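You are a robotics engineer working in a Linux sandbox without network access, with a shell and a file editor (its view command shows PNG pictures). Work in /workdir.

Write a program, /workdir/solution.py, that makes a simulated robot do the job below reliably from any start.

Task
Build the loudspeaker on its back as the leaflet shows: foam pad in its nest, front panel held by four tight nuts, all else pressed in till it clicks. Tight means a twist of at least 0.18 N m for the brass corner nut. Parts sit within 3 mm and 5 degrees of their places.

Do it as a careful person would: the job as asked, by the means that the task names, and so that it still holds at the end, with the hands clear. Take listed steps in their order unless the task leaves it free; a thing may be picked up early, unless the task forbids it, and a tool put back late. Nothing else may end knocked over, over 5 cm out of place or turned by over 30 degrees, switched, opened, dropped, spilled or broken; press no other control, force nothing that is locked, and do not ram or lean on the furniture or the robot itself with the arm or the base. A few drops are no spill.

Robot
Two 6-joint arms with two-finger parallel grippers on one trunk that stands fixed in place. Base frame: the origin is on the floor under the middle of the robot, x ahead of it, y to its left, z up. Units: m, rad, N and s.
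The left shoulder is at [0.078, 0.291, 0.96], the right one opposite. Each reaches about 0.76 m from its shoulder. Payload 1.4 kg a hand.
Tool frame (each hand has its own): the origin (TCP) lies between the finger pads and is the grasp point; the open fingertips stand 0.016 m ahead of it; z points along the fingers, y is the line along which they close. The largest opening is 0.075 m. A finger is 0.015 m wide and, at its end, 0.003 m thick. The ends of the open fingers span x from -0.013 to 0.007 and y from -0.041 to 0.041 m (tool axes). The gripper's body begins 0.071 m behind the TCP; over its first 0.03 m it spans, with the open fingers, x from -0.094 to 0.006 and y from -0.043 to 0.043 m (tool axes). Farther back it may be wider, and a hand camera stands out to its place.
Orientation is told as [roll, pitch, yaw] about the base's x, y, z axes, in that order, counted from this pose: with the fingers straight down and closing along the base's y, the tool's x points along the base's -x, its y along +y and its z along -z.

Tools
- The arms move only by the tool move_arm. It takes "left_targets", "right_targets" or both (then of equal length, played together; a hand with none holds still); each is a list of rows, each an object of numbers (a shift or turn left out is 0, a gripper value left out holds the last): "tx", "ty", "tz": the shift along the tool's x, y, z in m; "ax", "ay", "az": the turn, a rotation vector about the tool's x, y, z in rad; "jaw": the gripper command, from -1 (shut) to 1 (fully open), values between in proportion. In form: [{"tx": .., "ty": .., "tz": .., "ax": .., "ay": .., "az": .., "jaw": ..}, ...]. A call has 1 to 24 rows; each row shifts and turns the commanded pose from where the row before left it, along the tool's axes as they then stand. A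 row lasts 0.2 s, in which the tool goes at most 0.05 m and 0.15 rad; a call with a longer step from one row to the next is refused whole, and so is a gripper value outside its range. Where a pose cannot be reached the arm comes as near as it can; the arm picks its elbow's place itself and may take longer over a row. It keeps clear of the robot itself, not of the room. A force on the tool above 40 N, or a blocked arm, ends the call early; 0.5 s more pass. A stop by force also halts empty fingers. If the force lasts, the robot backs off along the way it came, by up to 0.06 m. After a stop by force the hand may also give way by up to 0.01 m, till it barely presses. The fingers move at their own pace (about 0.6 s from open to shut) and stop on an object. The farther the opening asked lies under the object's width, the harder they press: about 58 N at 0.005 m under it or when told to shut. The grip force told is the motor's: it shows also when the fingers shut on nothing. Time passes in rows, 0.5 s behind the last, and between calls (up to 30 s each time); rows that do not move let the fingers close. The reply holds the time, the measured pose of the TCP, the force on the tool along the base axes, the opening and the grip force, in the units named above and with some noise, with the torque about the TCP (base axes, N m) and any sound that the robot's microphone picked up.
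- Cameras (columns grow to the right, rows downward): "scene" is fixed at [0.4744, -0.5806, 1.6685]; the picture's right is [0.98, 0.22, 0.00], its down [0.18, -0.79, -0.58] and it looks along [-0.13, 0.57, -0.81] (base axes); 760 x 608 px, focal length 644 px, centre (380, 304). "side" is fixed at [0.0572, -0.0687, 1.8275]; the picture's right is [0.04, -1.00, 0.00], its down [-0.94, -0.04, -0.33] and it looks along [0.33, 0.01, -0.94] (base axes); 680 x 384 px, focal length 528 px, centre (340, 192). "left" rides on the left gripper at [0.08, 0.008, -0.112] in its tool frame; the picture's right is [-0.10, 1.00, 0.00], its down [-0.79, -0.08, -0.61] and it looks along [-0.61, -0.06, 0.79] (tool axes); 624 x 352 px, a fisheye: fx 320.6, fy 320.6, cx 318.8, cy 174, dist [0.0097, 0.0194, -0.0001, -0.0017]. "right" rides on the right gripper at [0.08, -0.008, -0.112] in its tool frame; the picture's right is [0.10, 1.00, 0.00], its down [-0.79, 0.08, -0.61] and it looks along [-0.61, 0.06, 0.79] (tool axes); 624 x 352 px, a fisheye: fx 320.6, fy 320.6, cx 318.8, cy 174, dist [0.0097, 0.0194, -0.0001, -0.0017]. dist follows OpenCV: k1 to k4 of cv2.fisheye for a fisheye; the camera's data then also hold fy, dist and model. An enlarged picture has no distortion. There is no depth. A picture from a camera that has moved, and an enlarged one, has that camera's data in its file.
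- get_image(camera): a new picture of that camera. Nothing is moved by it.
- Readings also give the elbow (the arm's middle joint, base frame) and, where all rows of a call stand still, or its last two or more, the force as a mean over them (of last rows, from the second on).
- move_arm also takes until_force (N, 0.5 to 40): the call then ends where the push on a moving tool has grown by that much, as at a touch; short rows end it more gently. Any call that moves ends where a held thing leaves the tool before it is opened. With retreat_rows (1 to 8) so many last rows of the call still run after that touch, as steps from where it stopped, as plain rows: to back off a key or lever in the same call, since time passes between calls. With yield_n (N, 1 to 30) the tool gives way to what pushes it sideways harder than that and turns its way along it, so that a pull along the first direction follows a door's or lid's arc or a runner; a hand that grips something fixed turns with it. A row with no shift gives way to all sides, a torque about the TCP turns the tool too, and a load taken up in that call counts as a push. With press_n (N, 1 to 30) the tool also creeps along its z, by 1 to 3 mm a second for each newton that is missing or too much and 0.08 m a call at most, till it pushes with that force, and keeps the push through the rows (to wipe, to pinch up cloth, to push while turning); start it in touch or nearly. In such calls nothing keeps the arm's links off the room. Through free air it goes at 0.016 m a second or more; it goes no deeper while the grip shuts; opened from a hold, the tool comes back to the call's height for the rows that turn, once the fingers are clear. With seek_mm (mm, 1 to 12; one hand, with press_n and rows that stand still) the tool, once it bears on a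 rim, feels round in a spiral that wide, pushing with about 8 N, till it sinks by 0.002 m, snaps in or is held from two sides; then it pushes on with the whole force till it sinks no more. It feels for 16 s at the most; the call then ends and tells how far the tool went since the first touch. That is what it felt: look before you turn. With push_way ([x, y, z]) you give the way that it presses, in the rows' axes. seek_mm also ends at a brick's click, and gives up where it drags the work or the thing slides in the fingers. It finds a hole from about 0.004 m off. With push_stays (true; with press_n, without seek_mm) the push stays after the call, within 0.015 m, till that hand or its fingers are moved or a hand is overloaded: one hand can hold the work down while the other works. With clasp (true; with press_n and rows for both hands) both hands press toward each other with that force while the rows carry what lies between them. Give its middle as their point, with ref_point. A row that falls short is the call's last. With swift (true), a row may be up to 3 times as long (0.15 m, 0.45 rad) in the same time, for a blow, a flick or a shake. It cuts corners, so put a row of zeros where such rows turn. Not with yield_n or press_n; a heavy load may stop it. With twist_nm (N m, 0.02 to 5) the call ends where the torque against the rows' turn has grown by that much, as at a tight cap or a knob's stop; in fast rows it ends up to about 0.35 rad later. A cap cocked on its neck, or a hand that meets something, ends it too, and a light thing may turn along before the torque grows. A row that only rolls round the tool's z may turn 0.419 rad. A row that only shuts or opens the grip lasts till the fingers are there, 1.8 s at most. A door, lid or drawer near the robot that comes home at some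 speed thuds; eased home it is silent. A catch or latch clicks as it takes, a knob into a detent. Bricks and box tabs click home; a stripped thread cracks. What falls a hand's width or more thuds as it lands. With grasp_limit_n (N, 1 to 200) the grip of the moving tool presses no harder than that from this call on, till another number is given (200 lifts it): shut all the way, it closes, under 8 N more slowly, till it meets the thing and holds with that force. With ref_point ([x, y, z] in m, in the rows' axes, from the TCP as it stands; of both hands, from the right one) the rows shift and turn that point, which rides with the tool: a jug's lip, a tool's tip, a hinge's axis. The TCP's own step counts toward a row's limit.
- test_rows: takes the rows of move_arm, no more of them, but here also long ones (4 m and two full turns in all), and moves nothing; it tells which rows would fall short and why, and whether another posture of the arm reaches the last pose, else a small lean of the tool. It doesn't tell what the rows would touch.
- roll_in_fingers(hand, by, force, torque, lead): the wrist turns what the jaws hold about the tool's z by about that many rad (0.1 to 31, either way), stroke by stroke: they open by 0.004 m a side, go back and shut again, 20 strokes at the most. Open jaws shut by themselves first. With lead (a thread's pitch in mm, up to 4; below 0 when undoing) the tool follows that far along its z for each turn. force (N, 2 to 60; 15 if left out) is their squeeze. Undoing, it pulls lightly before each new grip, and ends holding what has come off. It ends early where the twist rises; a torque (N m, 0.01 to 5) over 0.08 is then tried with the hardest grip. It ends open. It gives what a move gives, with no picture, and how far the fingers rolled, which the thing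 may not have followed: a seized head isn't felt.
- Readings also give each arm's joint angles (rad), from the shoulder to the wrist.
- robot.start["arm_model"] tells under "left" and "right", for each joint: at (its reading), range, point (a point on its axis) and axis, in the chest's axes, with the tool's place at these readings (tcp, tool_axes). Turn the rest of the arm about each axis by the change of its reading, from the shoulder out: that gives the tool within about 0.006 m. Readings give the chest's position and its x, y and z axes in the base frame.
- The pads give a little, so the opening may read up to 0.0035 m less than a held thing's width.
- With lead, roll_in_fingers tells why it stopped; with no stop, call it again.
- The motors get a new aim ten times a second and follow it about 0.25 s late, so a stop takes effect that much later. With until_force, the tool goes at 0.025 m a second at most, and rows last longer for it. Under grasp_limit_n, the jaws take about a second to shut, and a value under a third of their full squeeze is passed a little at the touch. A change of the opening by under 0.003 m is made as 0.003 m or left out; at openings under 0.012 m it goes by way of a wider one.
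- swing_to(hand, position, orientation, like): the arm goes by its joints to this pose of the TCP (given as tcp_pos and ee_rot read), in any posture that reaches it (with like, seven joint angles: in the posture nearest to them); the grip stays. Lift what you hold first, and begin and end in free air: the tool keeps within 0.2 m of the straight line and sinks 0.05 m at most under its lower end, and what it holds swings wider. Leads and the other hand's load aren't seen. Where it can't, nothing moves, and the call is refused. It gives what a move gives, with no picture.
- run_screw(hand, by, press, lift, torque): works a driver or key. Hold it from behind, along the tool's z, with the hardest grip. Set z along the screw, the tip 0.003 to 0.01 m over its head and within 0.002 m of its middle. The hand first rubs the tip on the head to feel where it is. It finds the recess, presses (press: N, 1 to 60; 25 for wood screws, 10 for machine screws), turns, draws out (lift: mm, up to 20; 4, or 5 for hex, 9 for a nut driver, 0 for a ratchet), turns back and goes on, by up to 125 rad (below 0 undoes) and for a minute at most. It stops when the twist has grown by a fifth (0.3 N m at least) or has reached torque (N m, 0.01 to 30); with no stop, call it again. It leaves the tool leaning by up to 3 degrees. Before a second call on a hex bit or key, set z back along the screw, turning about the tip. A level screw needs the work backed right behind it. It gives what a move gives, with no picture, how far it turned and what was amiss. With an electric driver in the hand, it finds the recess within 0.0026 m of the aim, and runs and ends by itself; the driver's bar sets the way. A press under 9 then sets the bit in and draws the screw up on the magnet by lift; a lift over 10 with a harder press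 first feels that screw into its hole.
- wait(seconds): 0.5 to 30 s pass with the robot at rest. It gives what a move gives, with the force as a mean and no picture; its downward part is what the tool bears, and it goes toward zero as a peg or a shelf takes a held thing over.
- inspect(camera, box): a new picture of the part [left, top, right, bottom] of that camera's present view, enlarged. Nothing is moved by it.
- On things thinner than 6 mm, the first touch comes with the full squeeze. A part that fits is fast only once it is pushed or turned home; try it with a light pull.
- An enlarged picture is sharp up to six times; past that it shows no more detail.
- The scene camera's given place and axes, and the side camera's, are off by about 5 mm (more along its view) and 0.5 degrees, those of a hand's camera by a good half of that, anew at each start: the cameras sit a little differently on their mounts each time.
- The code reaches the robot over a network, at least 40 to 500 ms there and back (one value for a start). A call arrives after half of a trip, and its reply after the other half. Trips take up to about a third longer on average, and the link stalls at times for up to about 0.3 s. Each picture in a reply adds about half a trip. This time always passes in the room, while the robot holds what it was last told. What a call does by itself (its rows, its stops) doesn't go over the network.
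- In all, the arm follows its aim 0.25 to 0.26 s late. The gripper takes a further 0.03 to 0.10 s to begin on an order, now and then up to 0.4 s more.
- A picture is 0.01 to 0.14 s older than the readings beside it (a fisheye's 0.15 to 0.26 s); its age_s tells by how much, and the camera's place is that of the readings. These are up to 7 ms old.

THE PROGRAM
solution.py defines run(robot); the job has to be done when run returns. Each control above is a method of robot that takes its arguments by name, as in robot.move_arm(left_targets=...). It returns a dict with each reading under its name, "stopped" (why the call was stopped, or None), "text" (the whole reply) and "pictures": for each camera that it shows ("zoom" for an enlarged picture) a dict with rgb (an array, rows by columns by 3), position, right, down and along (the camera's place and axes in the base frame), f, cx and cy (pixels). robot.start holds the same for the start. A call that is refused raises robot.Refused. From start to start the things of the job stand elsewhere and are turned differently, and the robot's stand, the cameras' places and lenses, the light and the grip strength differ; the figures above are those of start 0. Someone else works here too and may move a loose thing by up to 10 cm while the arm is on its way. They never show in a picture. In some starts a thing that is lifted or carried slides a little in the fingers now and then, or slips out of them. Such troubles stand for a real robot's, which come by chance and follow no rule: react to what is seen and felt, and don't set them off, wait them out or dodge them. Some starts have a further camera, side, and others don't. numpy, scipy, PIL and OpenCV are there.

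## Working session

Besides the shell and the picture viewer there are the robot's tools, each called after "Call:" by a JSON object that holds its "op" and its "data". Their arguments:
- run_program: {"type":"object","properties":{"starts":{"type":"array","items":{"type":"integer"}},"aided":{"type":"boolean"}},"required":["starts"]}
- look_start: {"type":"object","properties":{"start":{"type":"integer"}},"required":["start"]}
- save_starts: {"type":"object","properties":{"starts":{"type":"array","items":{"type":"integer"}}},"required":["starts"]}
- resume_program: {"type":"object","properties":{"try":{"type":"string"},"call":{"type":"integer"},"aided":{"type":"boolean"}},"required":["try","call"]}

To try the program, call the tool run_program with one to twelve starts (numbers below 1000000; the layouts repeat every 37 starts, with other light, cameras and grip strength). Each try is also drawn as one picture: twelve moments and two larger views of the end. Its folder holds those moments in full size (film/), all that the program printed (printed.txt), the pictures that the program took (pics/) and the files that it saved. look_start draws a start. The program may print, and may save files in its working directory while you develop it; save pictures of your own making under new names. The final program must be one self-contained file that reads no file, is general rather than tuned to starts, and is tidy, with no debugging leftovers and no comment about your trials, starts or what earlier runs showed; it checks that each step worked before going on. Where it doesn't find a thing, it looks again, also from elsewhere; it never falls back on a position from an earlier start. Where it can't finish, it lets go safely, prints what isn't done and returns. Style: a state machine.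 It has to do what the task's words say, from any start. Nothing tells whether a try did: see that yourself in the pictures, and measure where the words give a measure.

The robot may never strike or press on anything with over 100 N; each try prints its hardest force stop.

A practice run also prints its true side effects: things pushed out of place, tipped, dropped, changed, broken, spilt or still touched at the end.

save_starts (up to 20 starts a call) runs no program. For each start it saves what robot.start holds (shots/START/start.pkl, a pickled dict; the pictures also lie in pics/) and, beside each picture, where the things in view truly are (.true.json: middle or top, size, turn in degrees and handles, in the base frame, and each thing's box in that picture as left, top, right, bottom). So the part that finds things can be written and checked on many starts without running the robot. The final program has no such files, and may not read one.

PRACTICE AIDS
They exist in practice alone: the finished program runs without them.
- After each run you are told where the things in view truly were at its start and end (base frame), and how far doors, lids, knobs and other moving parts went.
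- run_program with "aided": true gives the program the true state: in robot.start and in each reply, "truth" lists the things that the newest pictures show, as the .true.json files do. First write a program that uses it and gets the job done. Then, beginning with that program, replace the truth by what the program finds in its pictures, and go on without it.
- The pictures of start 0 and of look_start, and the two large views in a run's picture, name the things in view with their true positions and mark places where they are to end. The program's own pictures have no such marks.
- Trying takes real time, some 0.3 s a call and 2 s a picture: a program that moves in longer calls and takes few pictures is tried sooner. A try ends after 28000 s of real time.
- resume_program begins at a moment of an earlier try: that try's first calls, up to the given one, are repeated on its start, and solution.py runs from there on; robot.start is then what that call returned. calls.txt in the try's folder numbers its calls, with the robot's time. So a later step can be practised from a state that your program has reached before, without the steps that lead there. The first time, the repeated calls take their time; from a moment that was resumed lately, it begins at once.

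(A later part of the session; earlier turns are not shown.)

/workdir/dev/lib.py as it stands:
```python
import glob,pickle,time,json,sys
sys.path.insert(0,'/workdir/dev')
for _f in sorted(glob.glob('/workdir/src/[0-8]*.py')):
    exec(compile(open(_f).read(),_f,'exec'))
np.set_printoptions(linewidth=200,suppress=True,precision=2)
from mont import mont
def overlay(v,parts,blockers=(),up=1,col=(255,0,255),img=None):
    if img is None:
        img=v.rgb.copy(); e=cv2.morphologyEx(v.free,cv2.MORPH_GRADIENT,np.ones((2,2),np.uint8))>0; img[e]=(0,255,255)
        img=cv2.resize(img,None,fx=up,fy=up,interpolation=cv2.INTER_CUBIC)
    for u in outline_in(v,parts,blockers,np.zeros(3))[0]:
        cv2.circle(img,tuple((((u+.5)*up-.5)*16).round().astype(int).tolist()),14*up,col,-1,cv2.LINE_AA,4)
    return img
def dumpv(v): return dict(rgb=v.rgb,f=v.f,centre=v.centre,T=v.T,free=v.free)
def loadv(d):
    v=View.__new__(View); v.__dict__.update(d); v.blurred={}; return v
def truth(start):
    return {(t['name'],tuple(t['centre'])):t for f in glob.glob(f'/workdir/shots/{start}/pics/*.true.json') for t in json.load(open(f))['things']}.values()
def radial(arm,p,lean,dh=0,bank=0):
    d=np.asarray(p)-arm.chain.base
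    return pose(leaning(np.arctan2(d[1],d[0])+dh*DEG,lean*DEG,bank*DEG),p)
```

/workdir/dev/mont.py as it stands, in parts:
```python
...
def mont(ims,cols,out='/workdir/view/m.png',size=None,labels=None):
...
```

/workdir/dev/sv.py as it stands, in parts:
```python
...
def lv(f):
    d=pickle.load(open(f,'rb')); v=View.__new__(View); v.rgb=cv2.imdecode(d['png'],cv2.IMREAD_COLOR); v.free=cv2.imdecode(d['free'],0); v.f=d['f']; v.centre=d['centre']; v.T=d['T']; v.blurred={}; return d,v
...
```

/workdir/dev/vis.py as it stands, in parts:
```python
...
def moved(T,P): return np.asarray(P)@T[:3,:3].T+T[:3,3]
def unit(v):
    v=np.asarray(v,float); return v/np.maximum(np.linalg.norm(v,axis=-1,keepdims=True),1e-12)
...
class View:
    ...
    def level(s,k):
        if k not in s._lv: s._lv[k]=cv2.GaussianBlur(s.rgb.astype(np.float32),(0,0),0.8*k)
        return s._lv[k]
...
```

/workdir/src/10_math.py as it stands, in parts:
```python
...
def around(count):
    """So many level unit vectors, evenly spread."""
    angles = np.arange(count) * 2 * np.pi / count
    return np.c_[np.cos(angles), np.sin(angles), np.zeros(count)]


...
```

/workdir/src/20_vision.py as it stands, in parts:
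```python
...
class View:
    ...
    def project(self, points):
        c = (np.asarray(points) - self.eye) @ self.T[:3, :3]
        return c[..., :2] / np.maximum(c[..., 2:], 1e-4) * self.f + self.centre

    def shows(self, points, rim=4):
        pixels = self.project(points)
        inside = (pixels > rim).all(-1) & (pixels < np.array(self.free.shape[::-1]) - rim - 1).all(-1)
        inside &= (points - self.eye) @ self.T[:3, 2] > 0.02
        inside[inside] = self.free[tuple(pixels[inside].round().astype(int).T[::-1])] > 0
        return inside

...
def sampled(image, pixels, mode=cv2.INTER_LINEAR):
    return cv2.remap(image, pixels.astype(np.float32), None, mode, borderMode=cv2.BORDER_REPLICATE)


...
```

```bash
cd /workdir; cat src/55_find*; cat dev/harness.py; ls dev
```

```text
# ---------------------------------------------------------------- finding things in pictures

BINS, UNSEEN, OUTLINE_ERROR = 8, 0.25, 0.15 * MM
# Colours as log(red / green) and log(blue / green), with their spread.
GREY, BLUE, DARK_GREEN = (0.02, -0.03, 0.11), (-0.4, 0.55, 0.3), (-0.85, -0.6, 0.3)
BRASS, YELLOW, PALE_YELLOW = (0.17, -0.85, 0.28), (0.12, -0.9, 0.17), (0.07, -0.59, 0.12)
GLARE, WOOD, GROUND = (0.02, -0.2, 0.14), (0.25, -0.5, 0.25), [(-0.27, -0.28, 0.12), (0.42, -0.65, 0.2)]
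# What a part shows, however it is turned: rings (radius and height in mm) and the colours to be seen there.
LOOKS = {"crossover": [(19, 4, [DARK_GREEN, GREY]), (10, 4, [DARK_GREEN, GREY]), (26, 4, [DARK_GREEN])],
         "capacitor": [(3, 8, [BLUE])], "foam": [(17, 22, [PALE_YELLOW])], "panel": [(60, 23, [GREY])],
         "nut": [(7, 10, [BRASS, PALE_YELLOW, GLARE])], "tube": [(7, 14, [GREY])], "tweeter": [(16, 20, [GREY])],
         "woofer": [(25, 42, [YELLOW]), (45, 44, [GREY])], "ring": [(46.5, 8, [GREY])],
         "cabinet": [(45, 10, [WOOD, GREY])]}


def hue(rgb):
    rgb = rgb.astype(np.float32) + 6
    return np.log(rgb[..., [0, 2]] / rgb[..., [1]])


def edge_field(view):
    """For each direction and pixel: how plainly an edge with that normal passes within a pixel."""
    image = view.level(1)
    gx, gy = (cv2.Sobel(image, cv2.CV_32F, *order) / 4 for order in ((1, 0), (0, 1)))
    xx, yy, xy = (gx * gx).sum(2), (gy * gy).sum(2), (gx * gy).sum(2)
    contrast = (xx + yy) / (cv2.blur(np.linalg.norm(image, axis=2), (5, 5)) + 60) ** 2
    strength, angle = contrast / (contrast + 0.1 ** 2), np.arctan2(2 * xy, xx - yy) / 2
    field = np.array([strength * np.cos(angle - k * np.pi / BINS) ** 12 for k in range(BINS)], np.float32)
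    for layer in field:
        layer[:] = np.maximum(layer - cv2.blur(layer, (9, 9)) / 2, 0)
        layer[:] = cv2.GaussianBlur(cv2.dilate(layer, np.ones((3, 3))), (0, 0), 1)
    field[:, view.free == 0] = field[:, [0, -1]] = field[:, :, [0, -1]] = UNSEEN
    return field


def agreement(view, field, parts, offsets, blockers=(), spacing=5):
    """How well the parts' outlines lie on edges, for each offset of the parts."""
    points, tangents = outlines(view, parts, spacing)
    seen = clear_of(view.eye, points, parts, blockers)
    if seen.sum() < 8:
        return np.full(len(offsets), UNSEEN)
    points, tangents = points[seen], tangents[seen]
    dx, dy = (view.project(points + 1e-4 * tangents) - view.project(points)).T
    bins = np.round(np.arctan2(dx, -dy) / np.pi * BINS).astype(int) % BINS
    a, b = (((points - view.eye) @ view.T[:3, :3]).T.astype(np.float32), (offsets @ view.T[:3, :3]).T.astype(np.float32))
    scale = np.float32(view.f) / np.maximum(a[2] + b[2][:, None], 0.01)
    u, v = (np.clip((a[k] + b[k][:, None]) * scale + np.float32(view.centre[k] + 0.5), 0, field.shape[2 - k] - 1).astype(int)
            for k in (0, 1))
    return field[bins, v, u].mean(1)


def find_board(views, kinds, tilt):
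    """The pose of the board with the cabinet and the panel on it, and how well it fits the best view."""
    def parts(T):
        return [(board_shape(), T), (kinds["cabinet"].shape, T), (kinds["panel"].shape, T @ shift(np.array(PANEL_REST) * MM))]

    middle, best = np.array([0.43, 0, 0.77]), (0.0, None)
    offsets = grid(np.arange(-0.2, 0.2, 0.01), np.arange(-0.22, 0.22, 0.01), (-0.04, -0.02, 0, 0.02, 0.04))
    for view in views:
        small = view.cut(middle, 0.7, 0.005)
        field = edge_field(small)
        turned = [shift(middle) @ spin(yaw * DEG) for yaw in range(-24, 25, 3)]
        worth = np.array([agreement(small, field, parts(T), offsets, spacing=6) for T in turned])
        for _ in range(3):
            i, j = np.unravel_index(worth.argmax(), worth.shape)
            worth[:, np.linalg.norm(offsets - offsets[j], axis=1) < 0.045] = 0
            T = shift(offsets[j]) @ turned[i]
            found = fit([view], parts(T), T[:3, 3], spreads(np.diag([0.008, 0.008, 0.015]), np.diag([tilt, tilt, 0.03])))
            T = found.move @ T
            if found.count > 100 and found.score > best[0]:
                best = found.score, shift(T[:3, 3]) @ spin(yaw_of(T))
        view.blurred.clear()
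    return best


def likeness(views, kind, spots, blockers, on_board, on_panel):
    """For each spot: how plainly the views show the part's colours there, and the board, table or pale panel round about."""
    total, seen, rings = np.zeros(len(spots)), np.full(len(spots), 0.5), LOOKS[kind.name]
    for view in views:
        index = np.flatnonzero(unhidden(view, spots + rings[0][1] * MM * Z, [], blockers))
        image = cv2.GaussianBlur(view.rgb, (0, 0), 1)
        colours, light = hue(image), np.log(image.mean(2) + 6)
        if on_board[index].sum() > 200:
            cast = np.median(sampled(colours, view.project(spots[index[on_board[index]]])[None])[0], 0) - GROUND[0][:2]
            colours -= cast * (np.abs(cast).max() < 0.22)

        def like(hues):
            return np.max([np.exp(-0.5 * ((colours - np.float32(h[:2])) ** 2).sum(2) / h[2] ** 2) for h in hues], 0)

        def ring(radius, height):
            pixels = view.project(spots[index, None] + (radius * around(8) + height * Z) * MM)
            return tuple(np.moveaxis(np.clip(pixels[..., ::-1] + 0.5, 0, np.array(light.shape) - 1).astype(int), -1, 0))

        likes, inner, outer = [like(hues) for _, _, hues in rings], ring(*rings[0][:2]), ring(kind.reach / MM + 16, 0)
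        own = np.prod([some[ring(*r[:2])].mean(1) for some, r in zip(likes, rings)], 0) ** (1 / len(rings))
        darker = np.clip((np.median(light[outer], 1) - np.median(light[inner], 1)) / 0.5, 0, 0.6)
        apart = np.maximum(own - 0.7 * np.median(likes[0][outer], 1), 0) * np.minimum(like(GROUND)[outer].mean(1) / 0.5, 1)
        total[index] += np.where(on_panel[index], own * darker, apart)
        seen[index] += 1
    return total / seen


def rests(kind, tilted):
    """The ways in which a part may rest, turned about its middle."""
    count = int(2 * np.pi * np.linalg.norm(kind.corners - kind.middle, axis=1).max() / 0.006)
    yaws = spin(np.arange(count) * 2 * np.pi / count)
    standing = yaws[:count // kind.turns + 1] if kind.turns else yaws[:1]
    if tilted:
        tilts = [pose(turn(axis * angle * DEG)) for axis in around(8) for angle in ((18,) if kind.turns else (18, 38))]
        poses = [tilt @ T for tilt in tilts for T in standing]
        lying = (kind.lying - 18 * DEG, kind.lying + 18 * DEG)
    else:
        poses, lying = list(standing) + [pose(turn(X * np.pi))] * (kind.name == "tube"), (kind.lying,)
    if kind.lying:
        poses += [T @ pose(turn(Y * angle)) for T in yaws for angle in lying]
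    return [T @ shift(-kind.middle) for T in poses]


Sighting = namedtuple("Sighting", "T score")


def refine(views, kind, T, blockers, size, lift=0.0007, tilt=0.01):
    """Fits a part near a pose, within about these spreads."""
    middle = moved(T, kind.middle)
    twists = spreads(np.diag([size, size, lift]), np.diag([tilt, tilt, min(size / kind.reach, 0.15)]))
    found = fit([view.cut(middle, kind.size + 4 * size + 0.004) for view in views], [(kind.shape, T)], middle, twists, blockers)
    return Sighting(found.move @ T, min(found.score, 1.6 * found.weakest) if found.count > 20 else 0.0)


def track(view, thing, blockers, pivot, shifts, turns):
    """Fits a part that may have moved by these spreads (one in each row) or, if that fits plainly better, by more."""
    part = view.cut(thing.middle, thing.kind.size + 0.025)
    near, far = (fit([part], [thing.part], pivot, spreads(scale * shifts, scale * turns), blockers) for scale in (1, 4))
    found, scale = (far, 4) if far.score > near.score + 0.05 and far.count > 0.8 * near.count else (near, 1)
    # A part's apparent size tells its distance only roughly, so what was known before counts along the line of sight.
    sight, firmness = thing.middle - view.eye, np.linalg.inv(scale ** 2 * shifts.T @ shifts)
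    step = moved(found.move, pivot) - pivot
    back = sight @ firmness @ step / (sight @ firmness @ sight + (thing.kind.size / OUTLINE_ERROR) ** 2)
    return Sighting(shift(-back * sight) @ found.move @ thing.T, found.score if found.count > 15 else 0.0)


def silver_end(view, capacitor, blockers):
    """Evidence that the capacitor's top end is the silver one (above 0) or the plain blue one (below 0)."""
    evidence = 0.0
    for sign, z in ((1, 32), (-1, 0)):
        points = moved(capacitor.T, (np.vstack([2 * around(4), 4 * around(8)]) + z * Z) * MM)
        facing = sign * capacitor.T[:3, 2] @ unit(view.eye - points.mean(0))
        if facing > 0.5 and unhidden(view, points, [], blockers).mean() > 0.9:
            blue = np.median(hue(sampled(view.level(1), view.project(points)[None]))[..., 1])
            evidence += sign * facing * np.clip((0.18 - blue) / 0.15, -1, 1)
    return evidence


def locate(views, scene, kind, spot, blockers, enough=0.6, tilts=(False, True)):
    """The best pose of a part that rests near a spot, however it is turned."""
    radius = min(0.009 + 0.3 * kind.size, 0.03)
    small = [view.cut(spot + 0.015 * Z, kind.size + radius + 0.006, 0.0008) for view in views]
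    fields = [edge_field(view) for view in small]
    steps = np.arange(-radius, radius + 1e-4, 0.002)
    offsets, best = grid(steps, steps), Sighting(None, 0.0)
    for tilted in tilts:
        poses = [scene.dropped(kind, shift(spot) @ T, tilted) for T in rests(kind, tilted)]
        worth = np.array([sum(agreement(view, field, [(kind.shape, T)], offsets, blockers)
                              for view, field in zip(small, fields)) for T in poses])
        for i in np.argsort(-worth.max(1))[:3]:
            T = scene.dropped(kind, shift(offsets[worth[i].argmax()]) @ poses[i], tilted)
            found = [refine(views, kind, T, blockers, 0.002, 0.0007 if True in tilts else 0.0015)]
            if True in tilts:
                loose = refine(views, kind, found[0].T, blockers, 0.002, 0.004, 0.15)
                found.append(loose._replace(score=loose.score - 0.04))
            best = max(best, *found, key=lambda sighting: sighting.score)
        if best.score > enough:
            break
    return best


def best_views(views, spot, blockers, count):
    """The views from different places that show most of the surroundings of a spot, the sharpest first."""
    points, chosen = spot + 0.012 * Z + 0.022 * around(8), []
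    worth = [unhidden(view, points, [], blockers).mean() ** 3 * min(view.f / np.linalg.norm(view.eye - spot), 2000)
             * unit(view.eye - spot)[2] for view in views]
    for i in np.argsort(worth)[::-1]:
        if worth[i] > 100 and all(np.linalg.norm(views[i].eye - other.eye) > 0.03 for other in chosen):
            chosen.append(views[i])
    return chosen[:count]


def distinct(kind, sightings):
    """The sightings of different parts, the likeliest first."""
    kept = []
    for sighting in sorted(sightings, key=lambda s: -s.score):
        if all(np.linalg.norm(moved(sighting.T, kind.middle) - moved(other.T, kind.middle)) > 0.018 for other in kept):
            kept.append(sighting)
    return kept


def search(views, scene, kind, wanted, others):
    """Looks all over the table for so many parts of a kind; the likeliest come first."""
    blockers = [thing.part for thing in others]
    spots = moved(scene.board, grid(np.arange(-0.26, 0.27, 0.005), np.arange(-0.56, 0.56, 0.005)))
    spots[:, 2] = scene.ground(spots, kind)
    relief = Relief(scene.board, blockers + [scene.leaflet])
    on_panel = (spots[:, 2] > scene.board[2, 3] + 0.02) & (kind is not scene.panel.kind)
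    free = (relief.height(spots, 3) < spots[:, 2] + 0.003) & ~(on_panel & (relief.height(spots) < spots[:, 2] - 0.003))
    spots, found = spots[free], []
    colour = likeness(views, kind, spots, blockers, np.abs(spots[:, 2] - scene.board[2, 3]) < 0.001, on_panel[free])
    unsearched = colour.copy()
    for _ in range(3 * wanted + 6):
        spot = spots[unsearched.argmax()]
        chosen = best_views(views, spot, blockers, 3)
        if unsearched.max() < max(0.06, 0.2 * colour.max()):
            break
        unsearched[np.linalg.norm(spots - spot, axis=1) < max(0.014, kind.reach / 2)] = 0
        T, score = locate(chosen, scene, kind, spot, blockers, 0.35) if chosen else (None, 0)
        if score > 0.25:
            off = np.linalg.norm((spots - moved(T, kind.middle))[:, :2], axis=1)
            unsearched[off < kind.size] = 0
            found.append(Sighting(T, (score + colour[off < 0.007].max(initial=0)) / 2))
    return distinct(kind, found)
"""dev wrapper: logs, overlays, checkpoints."""
import lib, traceback, os, io, resource
from lib import *
G=type('G',(),{})(); G.calls=0; G.time=0; G.truth=[]; G.n=0; G.b=None; G.f=None; G.notes=[]; G.cab=None; G.depth=0; G.all={}; G.seat=np.eye(4)
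def log(*a):
    if G.f is None: G.f=open('log.txt','a')
    print(*a,file=G.f,flush=True)
def mm(v): return '['+' '.join('%.1f'%(x*1000) for x in v)+']'
def hl(T):
    h=np.degrees(np.arctan2(-T[0,1],T[1,1])); f=spin(-h*DEG)[:3,:3]@T[:3,2]; return '%.0f/%.0f/%.0f'%(h,np.degrees(np.arctan2(f[0],-f[2])),np.degrees(np.arcsin(T[2,1])))
def wrapm(cls,name):
    def deco(fn):
        old=getattr(cls,name); setattr(cls,name,lambda *a,**k: fn(old,*a,**k))
    return deco
def save(view,parts,tag,blockers=()):
    G.n+=1; cv2.imwrite('my%03d_%s.jpg'%(G.n,tag),overlay(view,parts,blockers)[...,::-1],[cv2.IMWRITE_JPEG_QUALITY,80])
    pickle.dump(dict(png=cv2.imencode('.jpg',view.rgb,[cv2.IMWRITE_JPEG_QUALITY,97])[1],free=cv2.imencode('.png',view.free)[1],f=view.f,centre=view.centre,T=view.T,things=[(t.kind.name,t.T,t.seated) for t in G.b.scene.things],board=G.b.scene.board,index=G.b.scene.things.index(G.b.thing) if G.b.thing in G.b.scene.things else -1,truth=G.truth),open('v%03d.pkl'%G.n,'wb'))
    return '#%d'%G.n
LONG={'foam':'pad','crossover':'crossover board'}
def true_of(thing):
    """truth of the thing, relative to the estimate (both relative to the cabinet)"""
    S=G.b.scene; c=[t for t in G.truth if t['name'].endswith(LONG.get(thing.kind.name,thing.kind.name))]
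    if not c or G.cab is None: return ''
    off=S.board[:3,3]-np.r_[G.cab0[:2],.7705]
    t=min(c,key=lambda t:np.linalg.norm(t['centre']+off-thing.middle))
    return 'err %s y%.0f t%s'%(mm(t['centre']+off-thing.middle),t['yaw'],t['tilt'])+(' at %s'%mm(np.array(t['centre'])-np.r_[G.cab['centre'][:2],.7705]) if G.state in('CHECK','STANCE','TIGHTEN','PRESS') else '')
@wrapm(Link,'__call__')
def _(old,self,control,**k):
    r=old(self,control,**k); G.calls+=1; G.time=r.get('time',G.time)
    if r.get('pictures') and 'truth' in r:
        G.all.update({(t['name'],tuple(np.round(np.array(t['centre'])*100))):t for t in r['truth']})
        G.truth=r['truth']; G.cab=([t for t in G.truth if 'cabinet' in t['name']] or [G.cab])[0]
    extra=[l for l in r['text'].split('\n') if not l.startswith(('left','right','chest','time'))] if control in('move_arm','swing_to','wait') else []
    extra=[l for l in extra if not l.startswith('stops so far')]
    if extra: log('      !',G.calls,' | '.join(extra)[:260])
    return r
@wrapm(Arm,'look')
def _(old,self,*a,**k):
    G.view=old(self,*a,**k); return G.view
@wrapm(Arm,'learn_from')
def _(old,self,view,marks):
    T=view.T; ok=old(self,view,marks); log('   cal',self.side,ok,mm(gap(T,view.T))); return ok
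@wrapm(Arm,'find_fingers')
def _(old,self,views):
    ok=old(self,views); log('   fingers',self.side,ok,mm(gap(np.eye(4),self.grip_frame))); return ok
@wrapm(Arm,'trim')
def _(old,self,point,goal,*a,**k):
    c=G.calls; e=moved(self.T,point)-goal; old(self,point,goal,*a,**k); log('   trim',hl(self.T),mm(e),'->',mm(moved(self.T,point)-goal),G.calls-c,'calls')
def rel(arm,point): return mm(moved(arm.T,point)-G.seat[:3,3])
@wrapm(Arm,'lower')
def _(old,self,point,depth): old(self,point,depth); log('   lower',rel(self,point))
@wrapm(Arm,'rub')
def _(old,self,point,move,angle,force,drag):
    p=moved(self.T,point); old(self,point,move,angle,force,drag); log('   rub',mm(p+move-G.seat[:3,3]),'d%.1f'%drag,'->',rel(self,point),'Fz',self.force[2])
@wrapm(Arm,'push')
def _(old,self,point,force): old(self,point,force); log('   push',force,rel(self,point),self.force)
@wrapm(Arm,'set_opening')
def _(old,self,o,**k): old(self,o,**k); log('   jaw %.0f -> %.1f'%(o*1000,self.opening*1000))
@wrapm(Arm,'play')
def _(old,self,*a,**k):
    try: old(self,*a,**k)
    finally:
        if 'swift' in k or k.get('pace')==.6: log('   %s'%('turn %.2f'%k['twist_nm'] if 'twist_nm' in k else 'back' if 'swift' in k else 'tighten'),hl(self.T),rel(self,np.array([0,0,.011])),'w %.1f'%(self.opening*1000),'F',self.force,'Mz %+.3f'%self.torque[2],'lag',mm(self.aim-self.q))
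def wrapf(name):
    def deco(fn):
        old=getattr(lib,name); setattr(lib,name,lambda *a,**k: fn(old,*a,**k))
    return deco
@wrapf('fit')
def _(old,*a,**k): G.fit=old(*a,**k); return G.fit
@wrapf('find_board')
def _(old,*a): r=old(*a); log('   board %.2f'%r[0],None if r[1] is None else (r[1][:3,3]*1000,np.degrees(yaw_of(r[1])))); return r
@wrapf('search')
def _(old,views,scene,kind,*a):
    r=old(views,scene,kind,*a); log('   search',kind.name,len(views),*['%.2f%s'%(s,mm(moved(inv(scene.board)@T,kind.middle))) for T,s in r[:6]]); return r
@wrapf('likeness')
def _(old,*a): G.colour=old(*a); return G.colour
@wrapf('silver_end')
def _(old,*a): r=old(*a); log('   silver %.2f'%r); return r
@wrapf('track')
def _(old,view,thing,blockers,*a):
    r=old(view,thing,blockers,*a); G.track=r; return r
@wrapf('refine')
def _(old,*a,**k): G.refine=old(*a,**k); return G.refine
def packv(v): return dict(jpg=cv2.imencode('.jpg',v.rgb,[cv2.IMWRITE_JPEG_QUALITY,96,cv2.IMWRITE_JPEG_SAMPLING_FACTOR,cv2.IMWRITE_JPEG_SAMPLING_FACTOR_444])[1],free=cv2.imencode('.png',v.free)[1],f=v.f,centre=v.centre,T=v.T)
@wrapm(Bench,'take_stock')
def _(old,self,views,wanted):
    pickle.dump(dict(views=[packv(v) for v in views],wanted=wanted,board=self.scene.board,things=[(t.kind.name,t.T,t.seated) for t in self.scene.things],truth=list(G.all.values()),cab0=G.cab0),open('stock%04d.pkl'%G.calls,'wb'))
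    c=time.process_time(); old(self,views,wanted); log('   stock cpu %.0f'%(time.process_time()-c))
@wrapm(Bench,'note')
def _(old,self,thing,found,view):
    T=thing.T@shift(thing.kind.middle); ok=old(self,thing,found,view); d=gap(T,thing.T@shift(thing.kind.middle))
    log('   see',thing.kind.name,self.arm.side[0],hl(self.arm.T),'%.2f'%found.score,'moved',mm(d[:3]),'%.1fdeg'%np.degrees(np.linalg.norm(d[3:])),'tilt %.0f'%np.degrees(tilt_of(thing.T)),true_of(thing),save(view,[(thing.kind.shape,found.T)],thing.kind.name,self.scene.parts(thing))); return ok
@wrapm(Bench,'sight_held')
def _(old,self,arm):
    H=arm.H@shift(arm.held.kind.middle); old(self,arm)
    if not arm.held.kind.soft: log('   held %.2f'%G.track.score,mm(gap(H,arm.H@shift(arm.held.kind.middle))),'w %.1f'%(arm.opening*1000),true_of(arm.held),save(G.view,[arm.held.part],'held'))
@wrapm(Bench,'sight_cabinet')
def _(old,self,arm,point,view=None):
    T0=self.scene.cabinet.T; parts=[t.part for t in self.scene.assembly]
    try: T=old(self,arm,point,view)
    except Trouble: log('   cabinet FAILED %.2f'%G.fit.score,save(G.view,parts,'cabfail')); raise
    m=T@inv(T0); log('   cabinet %.2f/%d'%(G.fit.score,G.fit.count),mm(moved(m,point)-point),mm(rotvec(m[:3,:3])),'total',mm(gap(self.scene.board,T)[[0,1,5]]),'true',mm(np.r_[np.array(G.cab['centre'][:2])-G.cab0[:2],G.cab['yaw']*DEG]) if G.cab else '',save(G.view,[(s,m@P) for s,P in parts],'cab',self.scene.parts(*self.scene.assembly))); return T
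@wrapm(Bench,'sight_stud')
def _(old,self,arm,seat):
    r=old(self,arm,seat); log('   stud %.2f/%d'%(G.fit.score,G.fit.count),mm((r-seat)[:3,3])); return r
@wrapm(Bench,'sight_landing')
def _(old,self,arm,place):
    off,seen=old(self,arm,place); log('   landed %.2f'%G.refine.score,'off [%.2f %.2f %.1f]'%tuple(off*1000),'tilt %.1f'%np.degrees(tilt_of(G.refine.T)),'Fz',arm.force[2],save(G.view,[(arm.held.kind.shape,G.refine.T)],'landed')); return off,seen
@wrapm(Arm,'touch_down')
def _(old,self,q,point):
    old(self,q,point); log('   peck',hl(self.T),rel(self,point),'lag',mm(self.aim-self.q))
@wrapm(Builder,'sight_seat')
def _(old,self,arm): G.seat=old(self,arm); return G.seat
@wrapm(Builder,'sight_nut')
def _(old,self,arm):
    seat,h=old(self,arm); G.seat=shift(seat)
    log('   nut %.2f height %.1f'%(G.refine.score,-99 if h is None else h*1000),true_of(self.thing),save(G.view,[(self.thing.kind.shape,G.refine.T)],'nut')); return seat,h
@wrapm(Builder,'stance')
def _(old,self):
    s=old(self); k=self.step.stroke; log('   stroke',k.arm.side,np.degrees(k[2:7]).round(),'drift',mm(k.drift[0]),mm(k.drift[1])); return s
@wrapm(Arm,'haul')
def _(old,self,T,way,force):
    f=old(self,T,way,force); log('   haul %.1f'%force,mm(gap(self.T,T)),'F',self.force); return f
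@wrapm(Builder,'work_in')
def _(old,self,seat,height):
    old(self,seat,height); log('   in',rel(self.move.arm,self.move.arm.H[:3,3]))
@wrapm(Builder,'plan')
def _(old,self):
    s=old(self); m=self.move
    if s is State.PICK: log('   plan',self.thing.kind.name,m.arm.side,'%.1f'%m.cost,'final' if self.final else 'relay to '+mm((inv(self.scene.board)@m.place.T)[:3,3]),hl(m.pick.T),hl(m.place.T),'G',mm(m.G[:3,3]),'open',mm([m.pick.opening,m.place.opening]))
    else: log('   plan failed',self.trouble); G.notes.append(self.step.name+':noway')
    return s
class Out(pickle.Pickler):
    def persistent_id(s,o):
        if o is G.b.bench.link: return 'link'
        if o is G.b.bench.fixed: return 'fixed'
        if o is G.b.bench.kinds: return 'kinds'
        if isinstance(o,Kind): return o.name
def checkpoint(state):
    if not os.path.exists('fixed.pkl'): pickle.dump(G.b.bench.fixed,open('fixed.pkl','wb'))
    t,G.b.trouble=G.b.trouble,G.b.trouble if isinstance(G.b.trouble,Trouble) else None
    open('index.txt','a').write('%.3f %s/ck%04d.pkl\n'%(G.time,os.getcwd(),G.calls))
    Out(open('ck%04d.pkl'%G.calls,'wb')).dump(dict(b=G.b,state=state.name,calls=G.calls,time=G.time,clicks=G.b.bench.link.clicks,cab0=G.cab0,cab=G.cab,n=G.n)); G.b.trouble=t
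def restore(path,robot):
    link=Link(robot) if robot else None; kinds=make_kinds(); u=pickle.Unpickler(open(path,'rb'))
    known=dict(kinds,link=link,kinds=kinds,fixed=pickle.load(open(os.path.dirname(path)+'/fixed.pkl','rb'))); u.persistent_load=known.get
    d=u.load(); G.b=d['b']; G.calls=d['calls']; G.time=d['time']; G.cab0=d['cab0']; G.cab=d['cab']; G.n=d['n']; G.seat=G.b.seat if G.b.steps and G.b.scene else np.eye(4); G.colour=[0]
    if link: link.clicks=d['clicks']; link.arms=G.b.bench.arms
    return State[d['state']]
@wrapm(Builder,'enter')
def _(old,self,state):
    if G.stop(self,state): G.stop=lambda *a:False; state=State.FINISH
    G.state=state.name
    if state not in(State.CHOOSE,): log('%s %s c%d t%.0f u%.0f r%.0f'%(state.name,self.step.name if self.steps else '',G.calls,G.time,time.process_time(),time.time()-G.t0))
    checkpoint(state)
    if state is State.SEARCH: G.notes.append(self.step.name+':search')
    try: return old(self,state)
    except Exception as e:
        log('   TROUBLE',repr(e) if isinstance(e,Trouble) else ' / '.join('%s:%d'%(f.name,f.lineno) for f in traceback.extract_tb(e.__traceback__) if 'harness' not in f.filename)+' '+repr(e)); G.notes.append('%s:%s:%s'%(self.step.name if self.steps else '',state.name,type(e).__name__))
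        if not isinstance(e,Trouble) or len(G.notes)>G.limit: G.stop=lambda *a:True
        raise
lib.print=log
def main(robot,skip=(),stop=lambda b,s:False,resume=None,limit=6):
    G.stop=stop; G.limit=limit; G.t0=time.time()
    if robot.start['time']>0:
        path=min(((abs(float(l.split()[0])-robot.start['time']),-i,l.split()[1]) for f in glob.glob('/workdir/runs/%s*/index.txt'%resume) for i,l in enumerate(open(f))))[2]
        state=restore(path,robot); log('RESUMED',path)
    else:
        G.b=Builder(robot); state=State.SURVEY; G.cab=([t for t in robot.start.get('truth',[]) if 'cabinet' in t['name']] or [None])[0]; G.cab0=G.cab and G.cab['centre']; G.colour=[0]
    G.skip=skip
    if skip:
        @wrapm(Builder,'choose')
        def _(old,self):
            while self.steps and (self.step.name in skip or 13-len(self.steps) in skip): self.steps.pop(0)
            return old(self)
    G.b.run(state)
    print('left:',[s.name for s in G.b.steps],'t %.0f cpu %.0f mem %.0f'%(G.time,time.process_time(),resource.getrusage(0).ru_maxrss/1024),*G.notes[:12])
__pycache__
ba.py
ba2.py
base.py
c1.py
c2.py
c3.py
c4.py
cal1.py
cal2.py
collect.py
d24.py
e1.py
e2.py
e3.py
e4.py
e5.py
e60.py
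ed.py
exp.py
f1.py
fb.py
fd.py
fe.py
fk.py
fs.py
fs.sh
geo1.py
geo2.py
geo3.py
geo4.py
geo5.py
geo6.py
harness.py
ins.py
jobs.txt
lg
lib.py
m1.py
mont.py
mv.py
names.py
nut1.py
poses.pkl
r1.py
r2.py
reach.py
sc
sl
ss.py
st.py
stiff.py
sv.py
sw.py
t1.py
t2.py
t3.py
t4.py
t5.py
t50.py
t51.py
t52.py
t6.py
t7.py
t8.py
tu.py
vis.py
vis0.py
```

```bash
cd /workdir; cat src/10_math* src/30_models*; grep -n "^def \|^class \|    def " src/20_vision*
```

```text
"""Builds the loudspeaker of the leaflet with two arms and their hand cameras."""
from collections import namedtuple
from contextlib import suppress
from copy import copy
from enum import Enum
from functools import cached_property

import cv2
import numpy as np
from scipy.ndimage import gaussian_filter1d, maximum_filter1d
from scipy.spatial.transform import Rotation

MM = 1e-3
DEG = np.pi / 180
X, Y, Z = np.eye(3)
FINGERS_DOWN = np.diag([-1.0, 1.0, -1.0])
RNG = np.random.default_rng(0)


class Trouble(Exception):
    """A step did not work as it should; the state machine decides what follows."""


class Lost(Trouble):
    """A part is not where it was thought to be."""


class NoWay(Trouble):
    """No hand can take a part to its place."""


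class Stopped(Trouble):
    """The robot ended a move early."""


class OutOfReach(Stopped):
    """The arm could not take a pose."""


# ---------------------------------------------------------------- poses

def turn(vector):
    """Rotation matrices of one or many rotation vectors."""
    vector = np.asarray(vector, float)
    if vector.ndim == 1:
        return cv2.Rodrigues(vector)[0]
    return Rotation.from_rotvec(vector).as_matrix()


def rotvec(R):
    return Rotation.from_matrix(R).as_rotvec()


def pose(R=None, p=(0, 0, 0)):
    R = np.eye(3) if R is None else np.asarray(R)
    p = np.asarray(p, float)
    T = np.zeros(np.broadcast_shapes(R.shape[:-2], p.shape[:-1]) + (4, 4))
    T[..., :3, :3], T[..., :3, 3], T[..., 3, 3] = R, p, 1
    return T


def shift(*p):
    return pose(None, p[0] if len(p) == 1 else p)


def spin(angle):
    return pose(turn(np.multiply.outer(angle, Z)))


def inv(T):
    R = np.swapaxes(T[..., :3, :3], -1, -2)
    return pose(R, -(R @ T[..., :3, 3:])[..., 0])


def moved(T, points):
    return np.asarray(points) @ T[:3, :3].T + T[:3, 3]


def unit(v):
    v = np.asarray(v, float)
    return v / np.maximum(np.linalg.norm(v, axis=-1, keepdims=True), 1e-12)


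def wrap(angle):
    return (angle + np.pi) % (2 * np.pi) - np.pi


def around(count):
    """So many level unit vectors, evenly spread."""
    angles = np.arange(count) * 2 * np.pi / count
    return np.c_[np.cos(angles), np.sin(angles), np.zeros(count)]


def grid(xs, ys, zs=(0,)):
    return np.stack(np.meshgrid(xs, ys, zs, indexing="ij"), -1).reshape(-1, 3)


def yaw_of(T):
    return np.arctan2(T[1, 0], T[0, 0])


def heading_of(T, near):
    """The heading of a hand, counted within half a turn of another."""
    return near + wrap(np.arctan2(-T[0, 1], T[1, 1]) - near)


def tilt_of(T):
    return np.arccos(np.clip(T[2, 2], -1, 1))


def swing(a, b):
    """The shortest rotation that takes direction a to direction b."""
    axis = np.cross(a, b) + 1e-9 * np.cross(a, (1, 2, 3))
    return turn(unit(axis) * np.arctan2(np.linalg.norm(axis), np.dot(a, b)))


def blend(A, B, parts):
    """Poses from A to B: straight in place, evenly turned."""
    parts = np.asarray(parts, float)[:, None]
    w = rotvec(A[:3, :3].T @ B[:3, :3])
    return pose(A[:3, :3] @ turn(parts * w), A[:3, 3] + parts * (B[:3, 3] - A[:3, 3]))


def gap(A, B):
    """Shift and rotation vector, in the outer frame, that take pose A to pose B."""
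    return np.r_[B[:3, 3] - A[:3, 3], rotvec(B[:3, :3] @ A[:3, :3].T)]


def leaning(heading, lean, bank=0.0):
    """Tool axes with the fingers leaning by `lean` from straight down towards `heading`."""
    heading, lean, bank = np.broadcast_arrays(heading, lean, bank)
    return (turn(np.multiply.outer(heading, Z)) @ turn(np.multiply.outer(-lean, Y))
            @ turn(np.multiply.outer(bank, X)) @ FINGERS_DOWN)


# ---------------------------------------------------------------- the things of the job (mm)

CORNERS = [(1, 1), (1, -1), (-1, -1), (-1, 1)]
BOARD_THICKNESS, FLOOR, RIM, FACE, STUD_TOP = 10.5, 10.0, 84.0, 93.0, 104.4
STUDS = [(97 * i, 57 * j) for i, j in CORNERS]
HOLES = [(-36, 0, 43), (70, 0, 16.5), (37, 44, 12.4), (37, -44, 12.4)]
BOARD_HALF, PANEL_REST = (150, 380), (0, 178, 14)


def board_shape():
    """The work board with its pegs and the rails under the panel; the origin is on its top."""
    s = Shape().rect((-146.7, -377), (146.7, 377), 0)
    for y in (-215, -270):
        s.cylinder(-28, y, 7, 0, 16)
    for x, half in ((-82, 62), (16, 62), (102, 32)):
        s.box((x - 5, PANEL_REST[1] - half, 0), (x + 5, PANEL_REST[1] + half, PANEL_REST[2]))
    return s


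def leaflet_shape():
    """What the hands keep off behind the board, where the leaflet leans back."""
    s = Shape().box((270, -900, 0), (600, 900, 95))
    for x in range(153, 260, 15):
        s.box((x, -900, 0), (600, 160, np.clip(1.9 * (x - 140), 95, 275)))
    return s.box((270, -900, 0), (600, 160, 275))


def trunk_shape():
    s = Shape().box((-50, -460, 845), (170, 460, 885))
    for y in (-300, 300):
        s.cylinder(60, y, 65, 885, 1050)
    return s


def cabinet_shape():
    s = Shape()
    s.rect((-109.8, -70), (109.8, 70), RIM).rect((-109.8, -70), (109.8, 70), 0).rect((-99.6, -59.6), (99.6, 59.6), RIM)
    s.box((-110, -70, 0), (110, 70, FLOOR)).circle(52, 16, FLOOR, 14.1).circle(52, -19, FLOOR, 7.6)
    for i in (1, -1):
        s.box((-109.8, 59.6 * i, 0), (109.8, 70 * i, RIM)).box((99.6 * i, -70, 0), (109.8 * i, 70, RIM))
    for i, j in CORNERS:
        s.line((109.8 * i, 70 * j, 0), (109.8 * i, 70 * j, RIM)).box((90 * i, 50 * j, 0), (100 * i, 60 * j, RIM))
        s.cylinder(97 * i, 57 * j, 2.8, RIM, STUD_TOP, "s")
        for grown in (0, 4):
            x, y, z = 52 + (22.8 + grown) * i, (35.7 + grown) * j, FLOOR + 6
            s.line((x, y, z), (x, 24.7 * j, z)).line((x, y, z), (52 + 11.8 * i, y, z))
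    return s


def stud_shape():
    """The end of a stud that stands out of the panel."""
    return Shape().cylinder(0, 0, 2.8, 0, STUD_TOP - FACE - 0.9, "s").circle(0, 0, STUD_TOP - FACE, 1.9)


def panel_shape():
    holes = HOLES + [(x, y, 3.5) for x, y in STUDS]
    s = Shape().box((-110, -70, 0), (110, 70, FACE - RIM), "t", holes)
    for x, y, r in holes:
        s.circle(x, y, FACE - RIM, r)
        if r > 10:
            s.circle(x, y, 0, r)
    return s


def crossover_shape():
    s = Shape().box((-22, -35, 0), (22, 35, 3.7), "tsb").box((-20, -31.6, 3.7), (-14.1, -2.1, 8.5), "t")
    s.cylinder(0, 16, 14.1, 26, 28, "tb").cylinder(0, 16, 13.5, 5.7, 26, "s").cylinder(0, 16, 14.1, 3.7, 5.7)
    return s.cylinder(0, -19, 11, 3.7, 10, "tTs", 8.5)


def capacitor_shape():
    return Shape().cylinder(0, 0, 8, 0.6, 31.4, "s").cylinder(0, 0, 7.3, 0, 32, "tb")


def foam_shape():
    return Shape().box((-40.2, -25, 2), (40.2, 25, 24.2), "tsb").box((-37, -22, 0), (37, 22, 26))


def nut_shape():
    return Shape().cylinder(0, 0, 11.2, 0, 11, "tsbT", 3.3)


def tube_shape():
    s = Shape().cylinder(0, 0, 10.9, 0, 1.5, "bB", 9.4).cylinder(0, 0, 12.05, 1.5, 30, "s", 9.5)
    return s.cylinder(0, 0, 15, 30, 39, "tsbT", 9.5)


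def tweeter_shape():
    s = Shape().cylinder(0, 0, 15, 0, 16, "sb").cylinder(0, 0, 22, 16, 24.2, "tsb")
    return s.circle(0, 0, 25.4, 11).cylinder(0, 0, 7, 24.2, 31)


def woofer_shape():
    s = Shape().cylinder(0, 0, 25.7, 0, 14, "sb").cylinder(0, 0, 28, 14, 30).cylinder(0, 0, 40, 34, 41)
    s.cylinder(0, 0, 50, 41.3, 44.3, "tbT", 41).circle(0, 0, 42, 34.4)
    return s.cylinder(0, 0, 11, 41.3, 55, "s").cylinder(0, 0, 7, 55, 64)


def ring_shape():
    return Shape().cylinder(0, 0, 51, 0, 9, "tbTB", 42)


# A finger's cut at several depths: tool z, x of its slanting edge, thickness.
FINGER = np.array([(16, -7.5, 3), (2, -17, 5), (-11, -28, 7), (-25, -43, 12.5), (-38, -57, 18), (-48, -76, 24),
                   (-55, -97, 28), (-72, -97, 30)])


def finger_shape():
    """The outline of the open fingers as their own camera sees it, in tool axes."""
    outline = np.array([(-39.3, 39.4, -22.3), (-23, 37.8, -7), (-12.8, 37.5, 5.2), (-6.2, 37.5, 13.4), (6.5, 37.5, 16),
                        (6.5, 40.5, 16), (7, 42.6, 2.1), (7.5, 44.5, -11.1), (7.5, 50.2, -25.4), (7.5, 55.9, -38.6)])
    s = Shape()
    for points in (outline, outline * [1, -1, 1]):
            s.line(a, b)
    return s


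def hand_hulls(opening, spare):
    """Convex pieces that hold the fingers and the gripper's body, in tool axes, grown by `spare` mm."""
    pieces = [[(x, side * (opening * 500 + y), z + spare * (z > 15)) for z, back, thick in pair
               for x in (back - spare, 7.5 + spare) for y in (-spare, thick + spare)]
              for side in (1, -1) for pair in zip(FINGER, FINGER[1:])]
    pieces.append([(x, y, z) for x in (-97, 10) for y in (-48, 48) for z in (-68 + spare, -100)])
    return [np.array(piece) * MM for piece in pieces]


def hand_points(opening):
    """Points all over the hand and its camera, closest together at the fingertips, in tool axes."""
    points = []
    for z in (16, 12, 7, 1, -6, -14, -23, -34, -46, -55, -70):
        back, thick = (np.interp(-z, -FINGER[:, 0], FINGER[:, k]) for k in (1, 2))
        xs = np.linspace(back, 7, 3 + int(-back / 20))
        ys = (0, thick) if thick < 12 else (0, thick / 2, thick)
        points += [(x, side * (opening * 500 + y), z) for x in xs for y in ys for side in (1, -1)]
    points += [(x, y, -69) for x in np.linspace(-96, 9, 7) for y in np.linspace(-45, 45, 5)]
    points += [(x, y, z) for x, y in [(-96, -45), (-96, 0), (-96, 45), (10, -45), (10, 0), (10, 45)] for z in (-85, -103)]
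    points += [p + (-44, 0, z) for p in 42 * around(8) for z in (-135, -175, -215)]
    points += [(x, y, z) for x, z in ((66, -117), (78, -108), (91, -100), (110, -126), (86, -145)) for y in (-24, 0, 24)]
    points += [(x, y, -118) for x in (15, 38) for y in (-14, 14)]
    return np.array(points) * MM
5:class Shape:
8:    def __init__(self):
11:    def line(self, a, b):
15:    def rect(self, low, high, z):
21:    def circle(self, x, y, z, r):
25:    def box(self, low, high, edges="", holes=()):
38:    def cylinder(self, x, y, r, z0, z1, edges="", bore=0.0):
49:    def hulls(self):
57:    def corners(self):
61:    def ball(self):
67:    def outline(self, eye, pitch):
87:    def hides(self, eye, points, grow):
110:class View:
113:    def __init__(self, picture):
122:    def eye(self):
125:    def project(self, points):
129:    def shows(self, points, rim=4):
136:    def cover(self, hulls):
142:    def cut(self, middle, radius, pitch=0.0):
157:    def level(self, k):
163:def sampled(image, pixels, mode=cv2.INTER_LINEAR):
167:def clear_of(eye, points, parts, blockers):
180:def unhidden(view, points, parts, blockers):
186:def outlines(view, parts, spacing):
193:def outline_in(view, parts, blockers, pivot, spacing=7):
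205:def edges_across(view, pixels, along, across, k, reach):
224:def settle(J, strength, place, x, spent, widths):
237:def promising(J, strength, reach):
254:def spreads(shifts=(), turns=()):
259:def weakest(normals, hits):
268:def fit(views, parts, pivot, twists, blockers=(), search=True):
298:def fit_hard(views, parts, pivot, twists, blockers=(), enough=0.68, tries=45):
```

```bash
cd /workdir/dev; cat ed.py; cat sv.py; cat ins.py; python3 ins.py 041; cat t4.py
```

```text
import glob
def sub(prefix,old,new):
    f=glob.glob('/workdir/src/%s*.py'%prefix)[0] if prefix[0].isdigit() else prefix; s=open(f).read()
    assert s.count(old)==1,(f,s.count(old),old[:60]); open(f,'w').write(s.replace(old,new))
def between(prefix,a,b,new):
    f=glob.glob('/workdir/src/%s*.py'%prefix)[0] if prefix[0].isdigit() else prefix; s=open(f).read()
    assert s.count(a)==1,(f,s.count(a),a); i=s.index(a); j=s.index(b,i+1) if b else len(s); open(f,'w').write(s[:i]+new+s[j:])
from lib import *
import re
K=make_kinds(); ims=[]; lab=[]
def lv(f):
    d=pickle.load(open(f,'rb')); v=View.__new__(View); v.rgb=cv2.imdecode(d['png'],cv2.IMREAD_COLOR); v.free=cv2.imdecode(d['free'],0); v.f=d['f']; v.centre=d['centre']; v.T=d['T']; v.blurred={}; return d,v
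if __name__=='__main__':
  for f in sorted(glob.glob('/workdir/runs/*/my*_capacitor.jpg')):
    try: d,v=lv(re.sub(r'my(\d+)_capacitor.jpg',r'v\1.pkl',f))
    except Exception: continue
    T=[T for n,T,s in d['things'] if n=='capacitor']
    if not T or ('041_start16' in f and int(f[-17:-14])>28): continue
    T=T[0]
    for sign,z in((1,32),(-1,0)):
        P=moved(T,(np.vstack([2*around(4),4*around(8)])+z*Z)*MM); fa=sign*T[:3,2]@unit(v.eye-P.mean(0))
        if fa>.3 and v.shows(P).mean()>.9 and abs(T[2,2])<.5:
            c=np.median(sampled(v.level(1),v.project(P)[None])[0],0); u=v.cut(P.mean(0),.016)
            ims.append(cv2.resize(u.rgb,(110,110))); lab.append('%d %.1f %d %d %d'%(len(ims),fa,*c))
  mont(ims,14,out='/workdir/view/m.png',labels=lab); print(len(ims))
"""insertion stats: ins.py RUN"""
import sys; sys.path.insert(0,'/workdir/dev')
import os,re; os.chdir('/tmp')
from harness import *
rows={}
for d in sorted(glob.glob('/workdir/runs/%s_start*'%sys.argv[1])):
    for m in re.finditer(r'^INSERT (\w+) c(\d+) t(\d+).*\n((?: .*\n)*)(\w+) \w* c\d+ t(\d+)',open(d+'/log.txt').read(),re.M):
        try: restore(d+'/ck%04d.pkl'%int(m[2]),None)
        except Exception as e: continue
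        b=G.b; arm=b.move.arm; T=b.move.place.T; arm.q=arm.joints(T); r=arm.rates(inv(b.move.G)[:3,3])[:3]
        s=abs(np.linalg.det(unit(r[:,[1,3,4]].T))); body=m[4]
        rows.setdefault(m[1],[]).append((s,'%s%s L%.0f %.2f:%d%s%s'%(d.split('start')[1],arm.side[0],np.degrees(np.arccos(-T[2,2])),s,body.count('rub')+body.count('peck'),'!'*('TROUBLE' in body),'c'*('snap' in body))))
for k,v in rows.items(): print(k,*[x for _,x in sorted(v)],sep=' | ')
crossover | 10r L35 0.81:1c | 7r L30 0.83:1c | 10r L30 0.84:0! | 10r L30 0.84:0! | 10r L30 0.84:10 | 1l L20 0.85:6c | 5l L20 0.86:3c | 19l L25 0.86:4c | 11l L0 0.90:1c | 16l L0 0.90:6c | 3l L20 0.92:3c | 0l L20 0.92:3c
capacitor | 16l L45 0.65:16! | 16l L45 0.65:8 | 19l L30 0.79:2c | 10l L35 0.79:2c | 1l L30 0.81:13c | 1l L30 0.81:24! | 3l L25 0.83:16c | 0l L25 0.84:19c | 5l L25 0.85:2c | 11l L25 0.87:11c
foam | 11l L20 0.84:1 | 1l L10 0.88:1 | 0l L10 0.89:0 | 3l L5 0.90:0 | 10l L15 0.91:1 | 5l L5 0.91:2 | 19l L10 0.91:1
panel | 1l L15 0.83:4 | 3l L15 0.83:6 | 0l L15 0.85:32! | 0l L15 0.85:7 | 11l L15 0.85:28 | 10l L20 0.85:1 | 19l L15 0.86:6 | 5l L10 0.86:4
nut | 5r L20 0.81:3 | 1r L15 0.83:2 | 11r L35 0.84:1 | 11l L30 0.87:1 | 0l L10 0.88:1 | 3r L30 0.88:0! | 1l L25 0.89:1 | 11l L10 0.89:1 | 3r L10 0.89:1 | 11r L10 0.89:1 | 10r L30 0.89:1 | 3l L10 0.89:1 | 5r L10 0.90:1 | 0r L25 0.90:1 | 10r L10 0.90:1 | 3r L5 0.90:1 | 5l L10 0.91:14! | 5l L10 0.91:6 | 0l L10 0.91:3 | 0r L5 0.92:1 | 1r L0 0.93:3 | 19r L0 0.94:1 | 5r L0 0.94:1 | 1r L0 0.94:1 | 10r L0 0.94:3 | 19r L0 0.95:2 | 19r L0 0.95:1 | 3r L0 0.95:1 | 10r L0 0.96:1 | 19r L15 0.97:1
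tube | 0r L50 0.53:1 | 3r L45 0.60:2 | 5r L45 0.61:2 | 19r L50 0.62:0 | 1r L45 0.71:1 | 0l L35 0.72:2 | 1r L45 0.72:14 | 11r L45 0.72:9 | 10r L45 0.73:13 | 19r L40 0.76:1 | 11r L35 0.83:12 | 11r L35 0.83:32! | 5r L30 0.85:8 | 3r L10 0.90:4 | 10r L0 0.95:1
tweeter | 5r L25 0.79:4c | 1r L20 0.82:4 | 0r L20 0.82:2c | 11r L35 0.83:13c | 10r L5 0.93:0c | 3r Lnan 0.94:2c | 19r Lnan 0.94:1c
woofer | 11r L35 0.82:4c | 1r L15 0.86:4c | 5r L10 0.87:4c | 0r L25 0.88:4c | 10r L15 0.88:1c | 3r L0 0.92:4c | 19r L0 0.92:1c
ring | 11r L10 0.87:0 | 0r L5 0.89:0 | 5r L0 0.89:1 | 3r L0 0.90:0! | 1r L0 0.90:0 | 19r L0 0.91:0 | 10r Lnan 0.92:0 | 19r L0 0.92:0
from lib import *
NAMES={'pad':'foam','board':'crossover'}
def hl(T):
    h=np.degrees(np.arctan2(-T[0,1],T[1,1])); f=spin(-h*DEG)[:3,:3]@T[:3,2]; return '%.0f/%.0f/%.0f'%(h,np.degrees(np.arctan2(f[0],-f[2])),np.degrees(np.arcsin(T[2,1])))
K=make_kinds()
class Fake:
    def __init__(s,st): s.start=st; s.arms=[]
def setup(s):
    st=pickle.load(open(f'/workdir/shots/{s}/start.pkl','rb')); arms=[Arm(Fake(st),x) for x in('left','right')]; tr=list(truth(s))
    c=[t for t in tr if 'cabinet' in t['name']][0]['centre']; W=shift(c[0],c[1],.7705); S=Scene(K,W)
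    for t in tr:
        n=t['name'].split()[-1]; n=NAMES.get(n,n)
        if n in K and n not in('cabinet','panel') and 'work' not in t['name']:
            k=K[n]; T=shift(t['centre'])@spin((t['yaw']+90)*DEG)@pose(turn(Y*t['tilt']*DEG))@shift(-k.middle)
            if t['tilt']>45: T=shift(t['centre'])@spin((t['yaw'])*DEG)@pose(turn(Y*t['tilt']*DEG))@shift(-k.middle)
            S.things.append(Thing(k,T))
    return arms,S,W
if __name__=='__main__':
  for s in map(int,sys.argv[1:]):
    arms,S,W=setup(s)
    out=[]; t0=time.time()
    for n,seat in LEAFLET:
        mv=X*((S.board[:3,3] if n=='woofer' else berth(S,arms))-S.cabinet.T[:3,3])
        if np.linalg.norm(mv)>.03 and in_the_way(S,mv): out.append('B:'+in_the_way(S,mv)[0].kind.name[:3])
        elif n!='ring' and np.linalg.norm(mv)>.03:
            try: a,st,g=plan_slide(S,arms,mv); out.append('SLIDE %.0f %s %s %.0f'%(mv[0]*1000,a.side[0],hl(st.T),g*1000)); S.move_assembly(shift(mv)@S.cabinet.T)
            except Trouble: out.append('!!slide')
        seat=S.cabinet.T@shift(np.array(seat)*MM); L=S.loose(n)
        if not L: out.append(n[:3]+' none'); continue
        t=L[0]; txt=''
        try:
            viewpoint(S,arms,t.middle)
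            for i in range(5):
                m,fin=plan_move(S,arms,t,seat); txt+=m.arm.side[0]+'%.0f'%m.cost; t.T=m.place.T@inv(m.G)
                if fin: break
        except Trouble as e: txt+='!!'+str(e)[:8]
        t.T=seat; t.seated=True
        try:
            if n=='nut': txt+=' '+hl(m.place.T); k=plan_stroke(S,arms,t,seat); txt+='[%s %.0f/%.0f %.0f]'%(k.arm.side[0],k.lean/DEG,k.bank/DEG,(k.first-k.last)/DEG)
            else: plan_press(S,arms,t)
        except Trouble as e: txt+='!P'
        out.append(n[:2]+' '+txt)
    print(s,np.round(W[:2,3],2),*out,'%.0fs'%(time.time()-t0),flush=True)/workdir/dev/ins.py:12: RuntimeWarning: invalid value encountered in arccos
  rows.setdefault(m[1],[]).append((s,'%s%s L%.0f %.2f:%d%s%s'%(d.split('start')[1],arm.side[0],np.degrees(np.arccos(-T[2,2])),s,body.count('rub')+body.count('peck'),'!'*('TROUBLE' in body),'c'*('snap' in body))))
```

```bash
cd /workdir/dev; export OMP_NUM_THREADS=1 OPENBLAS_NUM_THREADS=1; cat > sv2.py <<'E'
from sv import *
out=[]
for f in sorted(glob.glob('/workdir/runs/0[34]*/my*_capacitor.jpg')):
    try: d,v=lv(re.sub(r'my(\d+)_capacitor.jpg',r'v\1.pkl',f))
    except Exception: continue
    T=[T for n,T,s in d['things'] if n=='capacitor']
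    if not T: continue
    T=T[0]
    for sign,z in((1,32),(-1,0)):
        P=moved(T,(np.vstack([2*around(4),4*around(8)])+z*Z)*MM); fa=sign*T[:3,2]@unit(v.eye-P.mean(0))
        if fa>.4 and v.shows(P).mean()>.9 and abs(T[2,2])>.5:
            c=np.median(sampled(v.level(1),v.project(P)[None])[0],0); u=v.cut(P.mean(0),.022)
            ims.append(cv2.resize(u.rgb,(130,130))); lab.append('%s %+.1f %d %d %d'%(f.split('start')[1].split('/')[0],sign*fa,*c))
mont(ims[:60],10,out='/workdir/view/m.png',labels=lab[:60]); print(len(ims))
E
python3 sv2.py
```

```text
44
```

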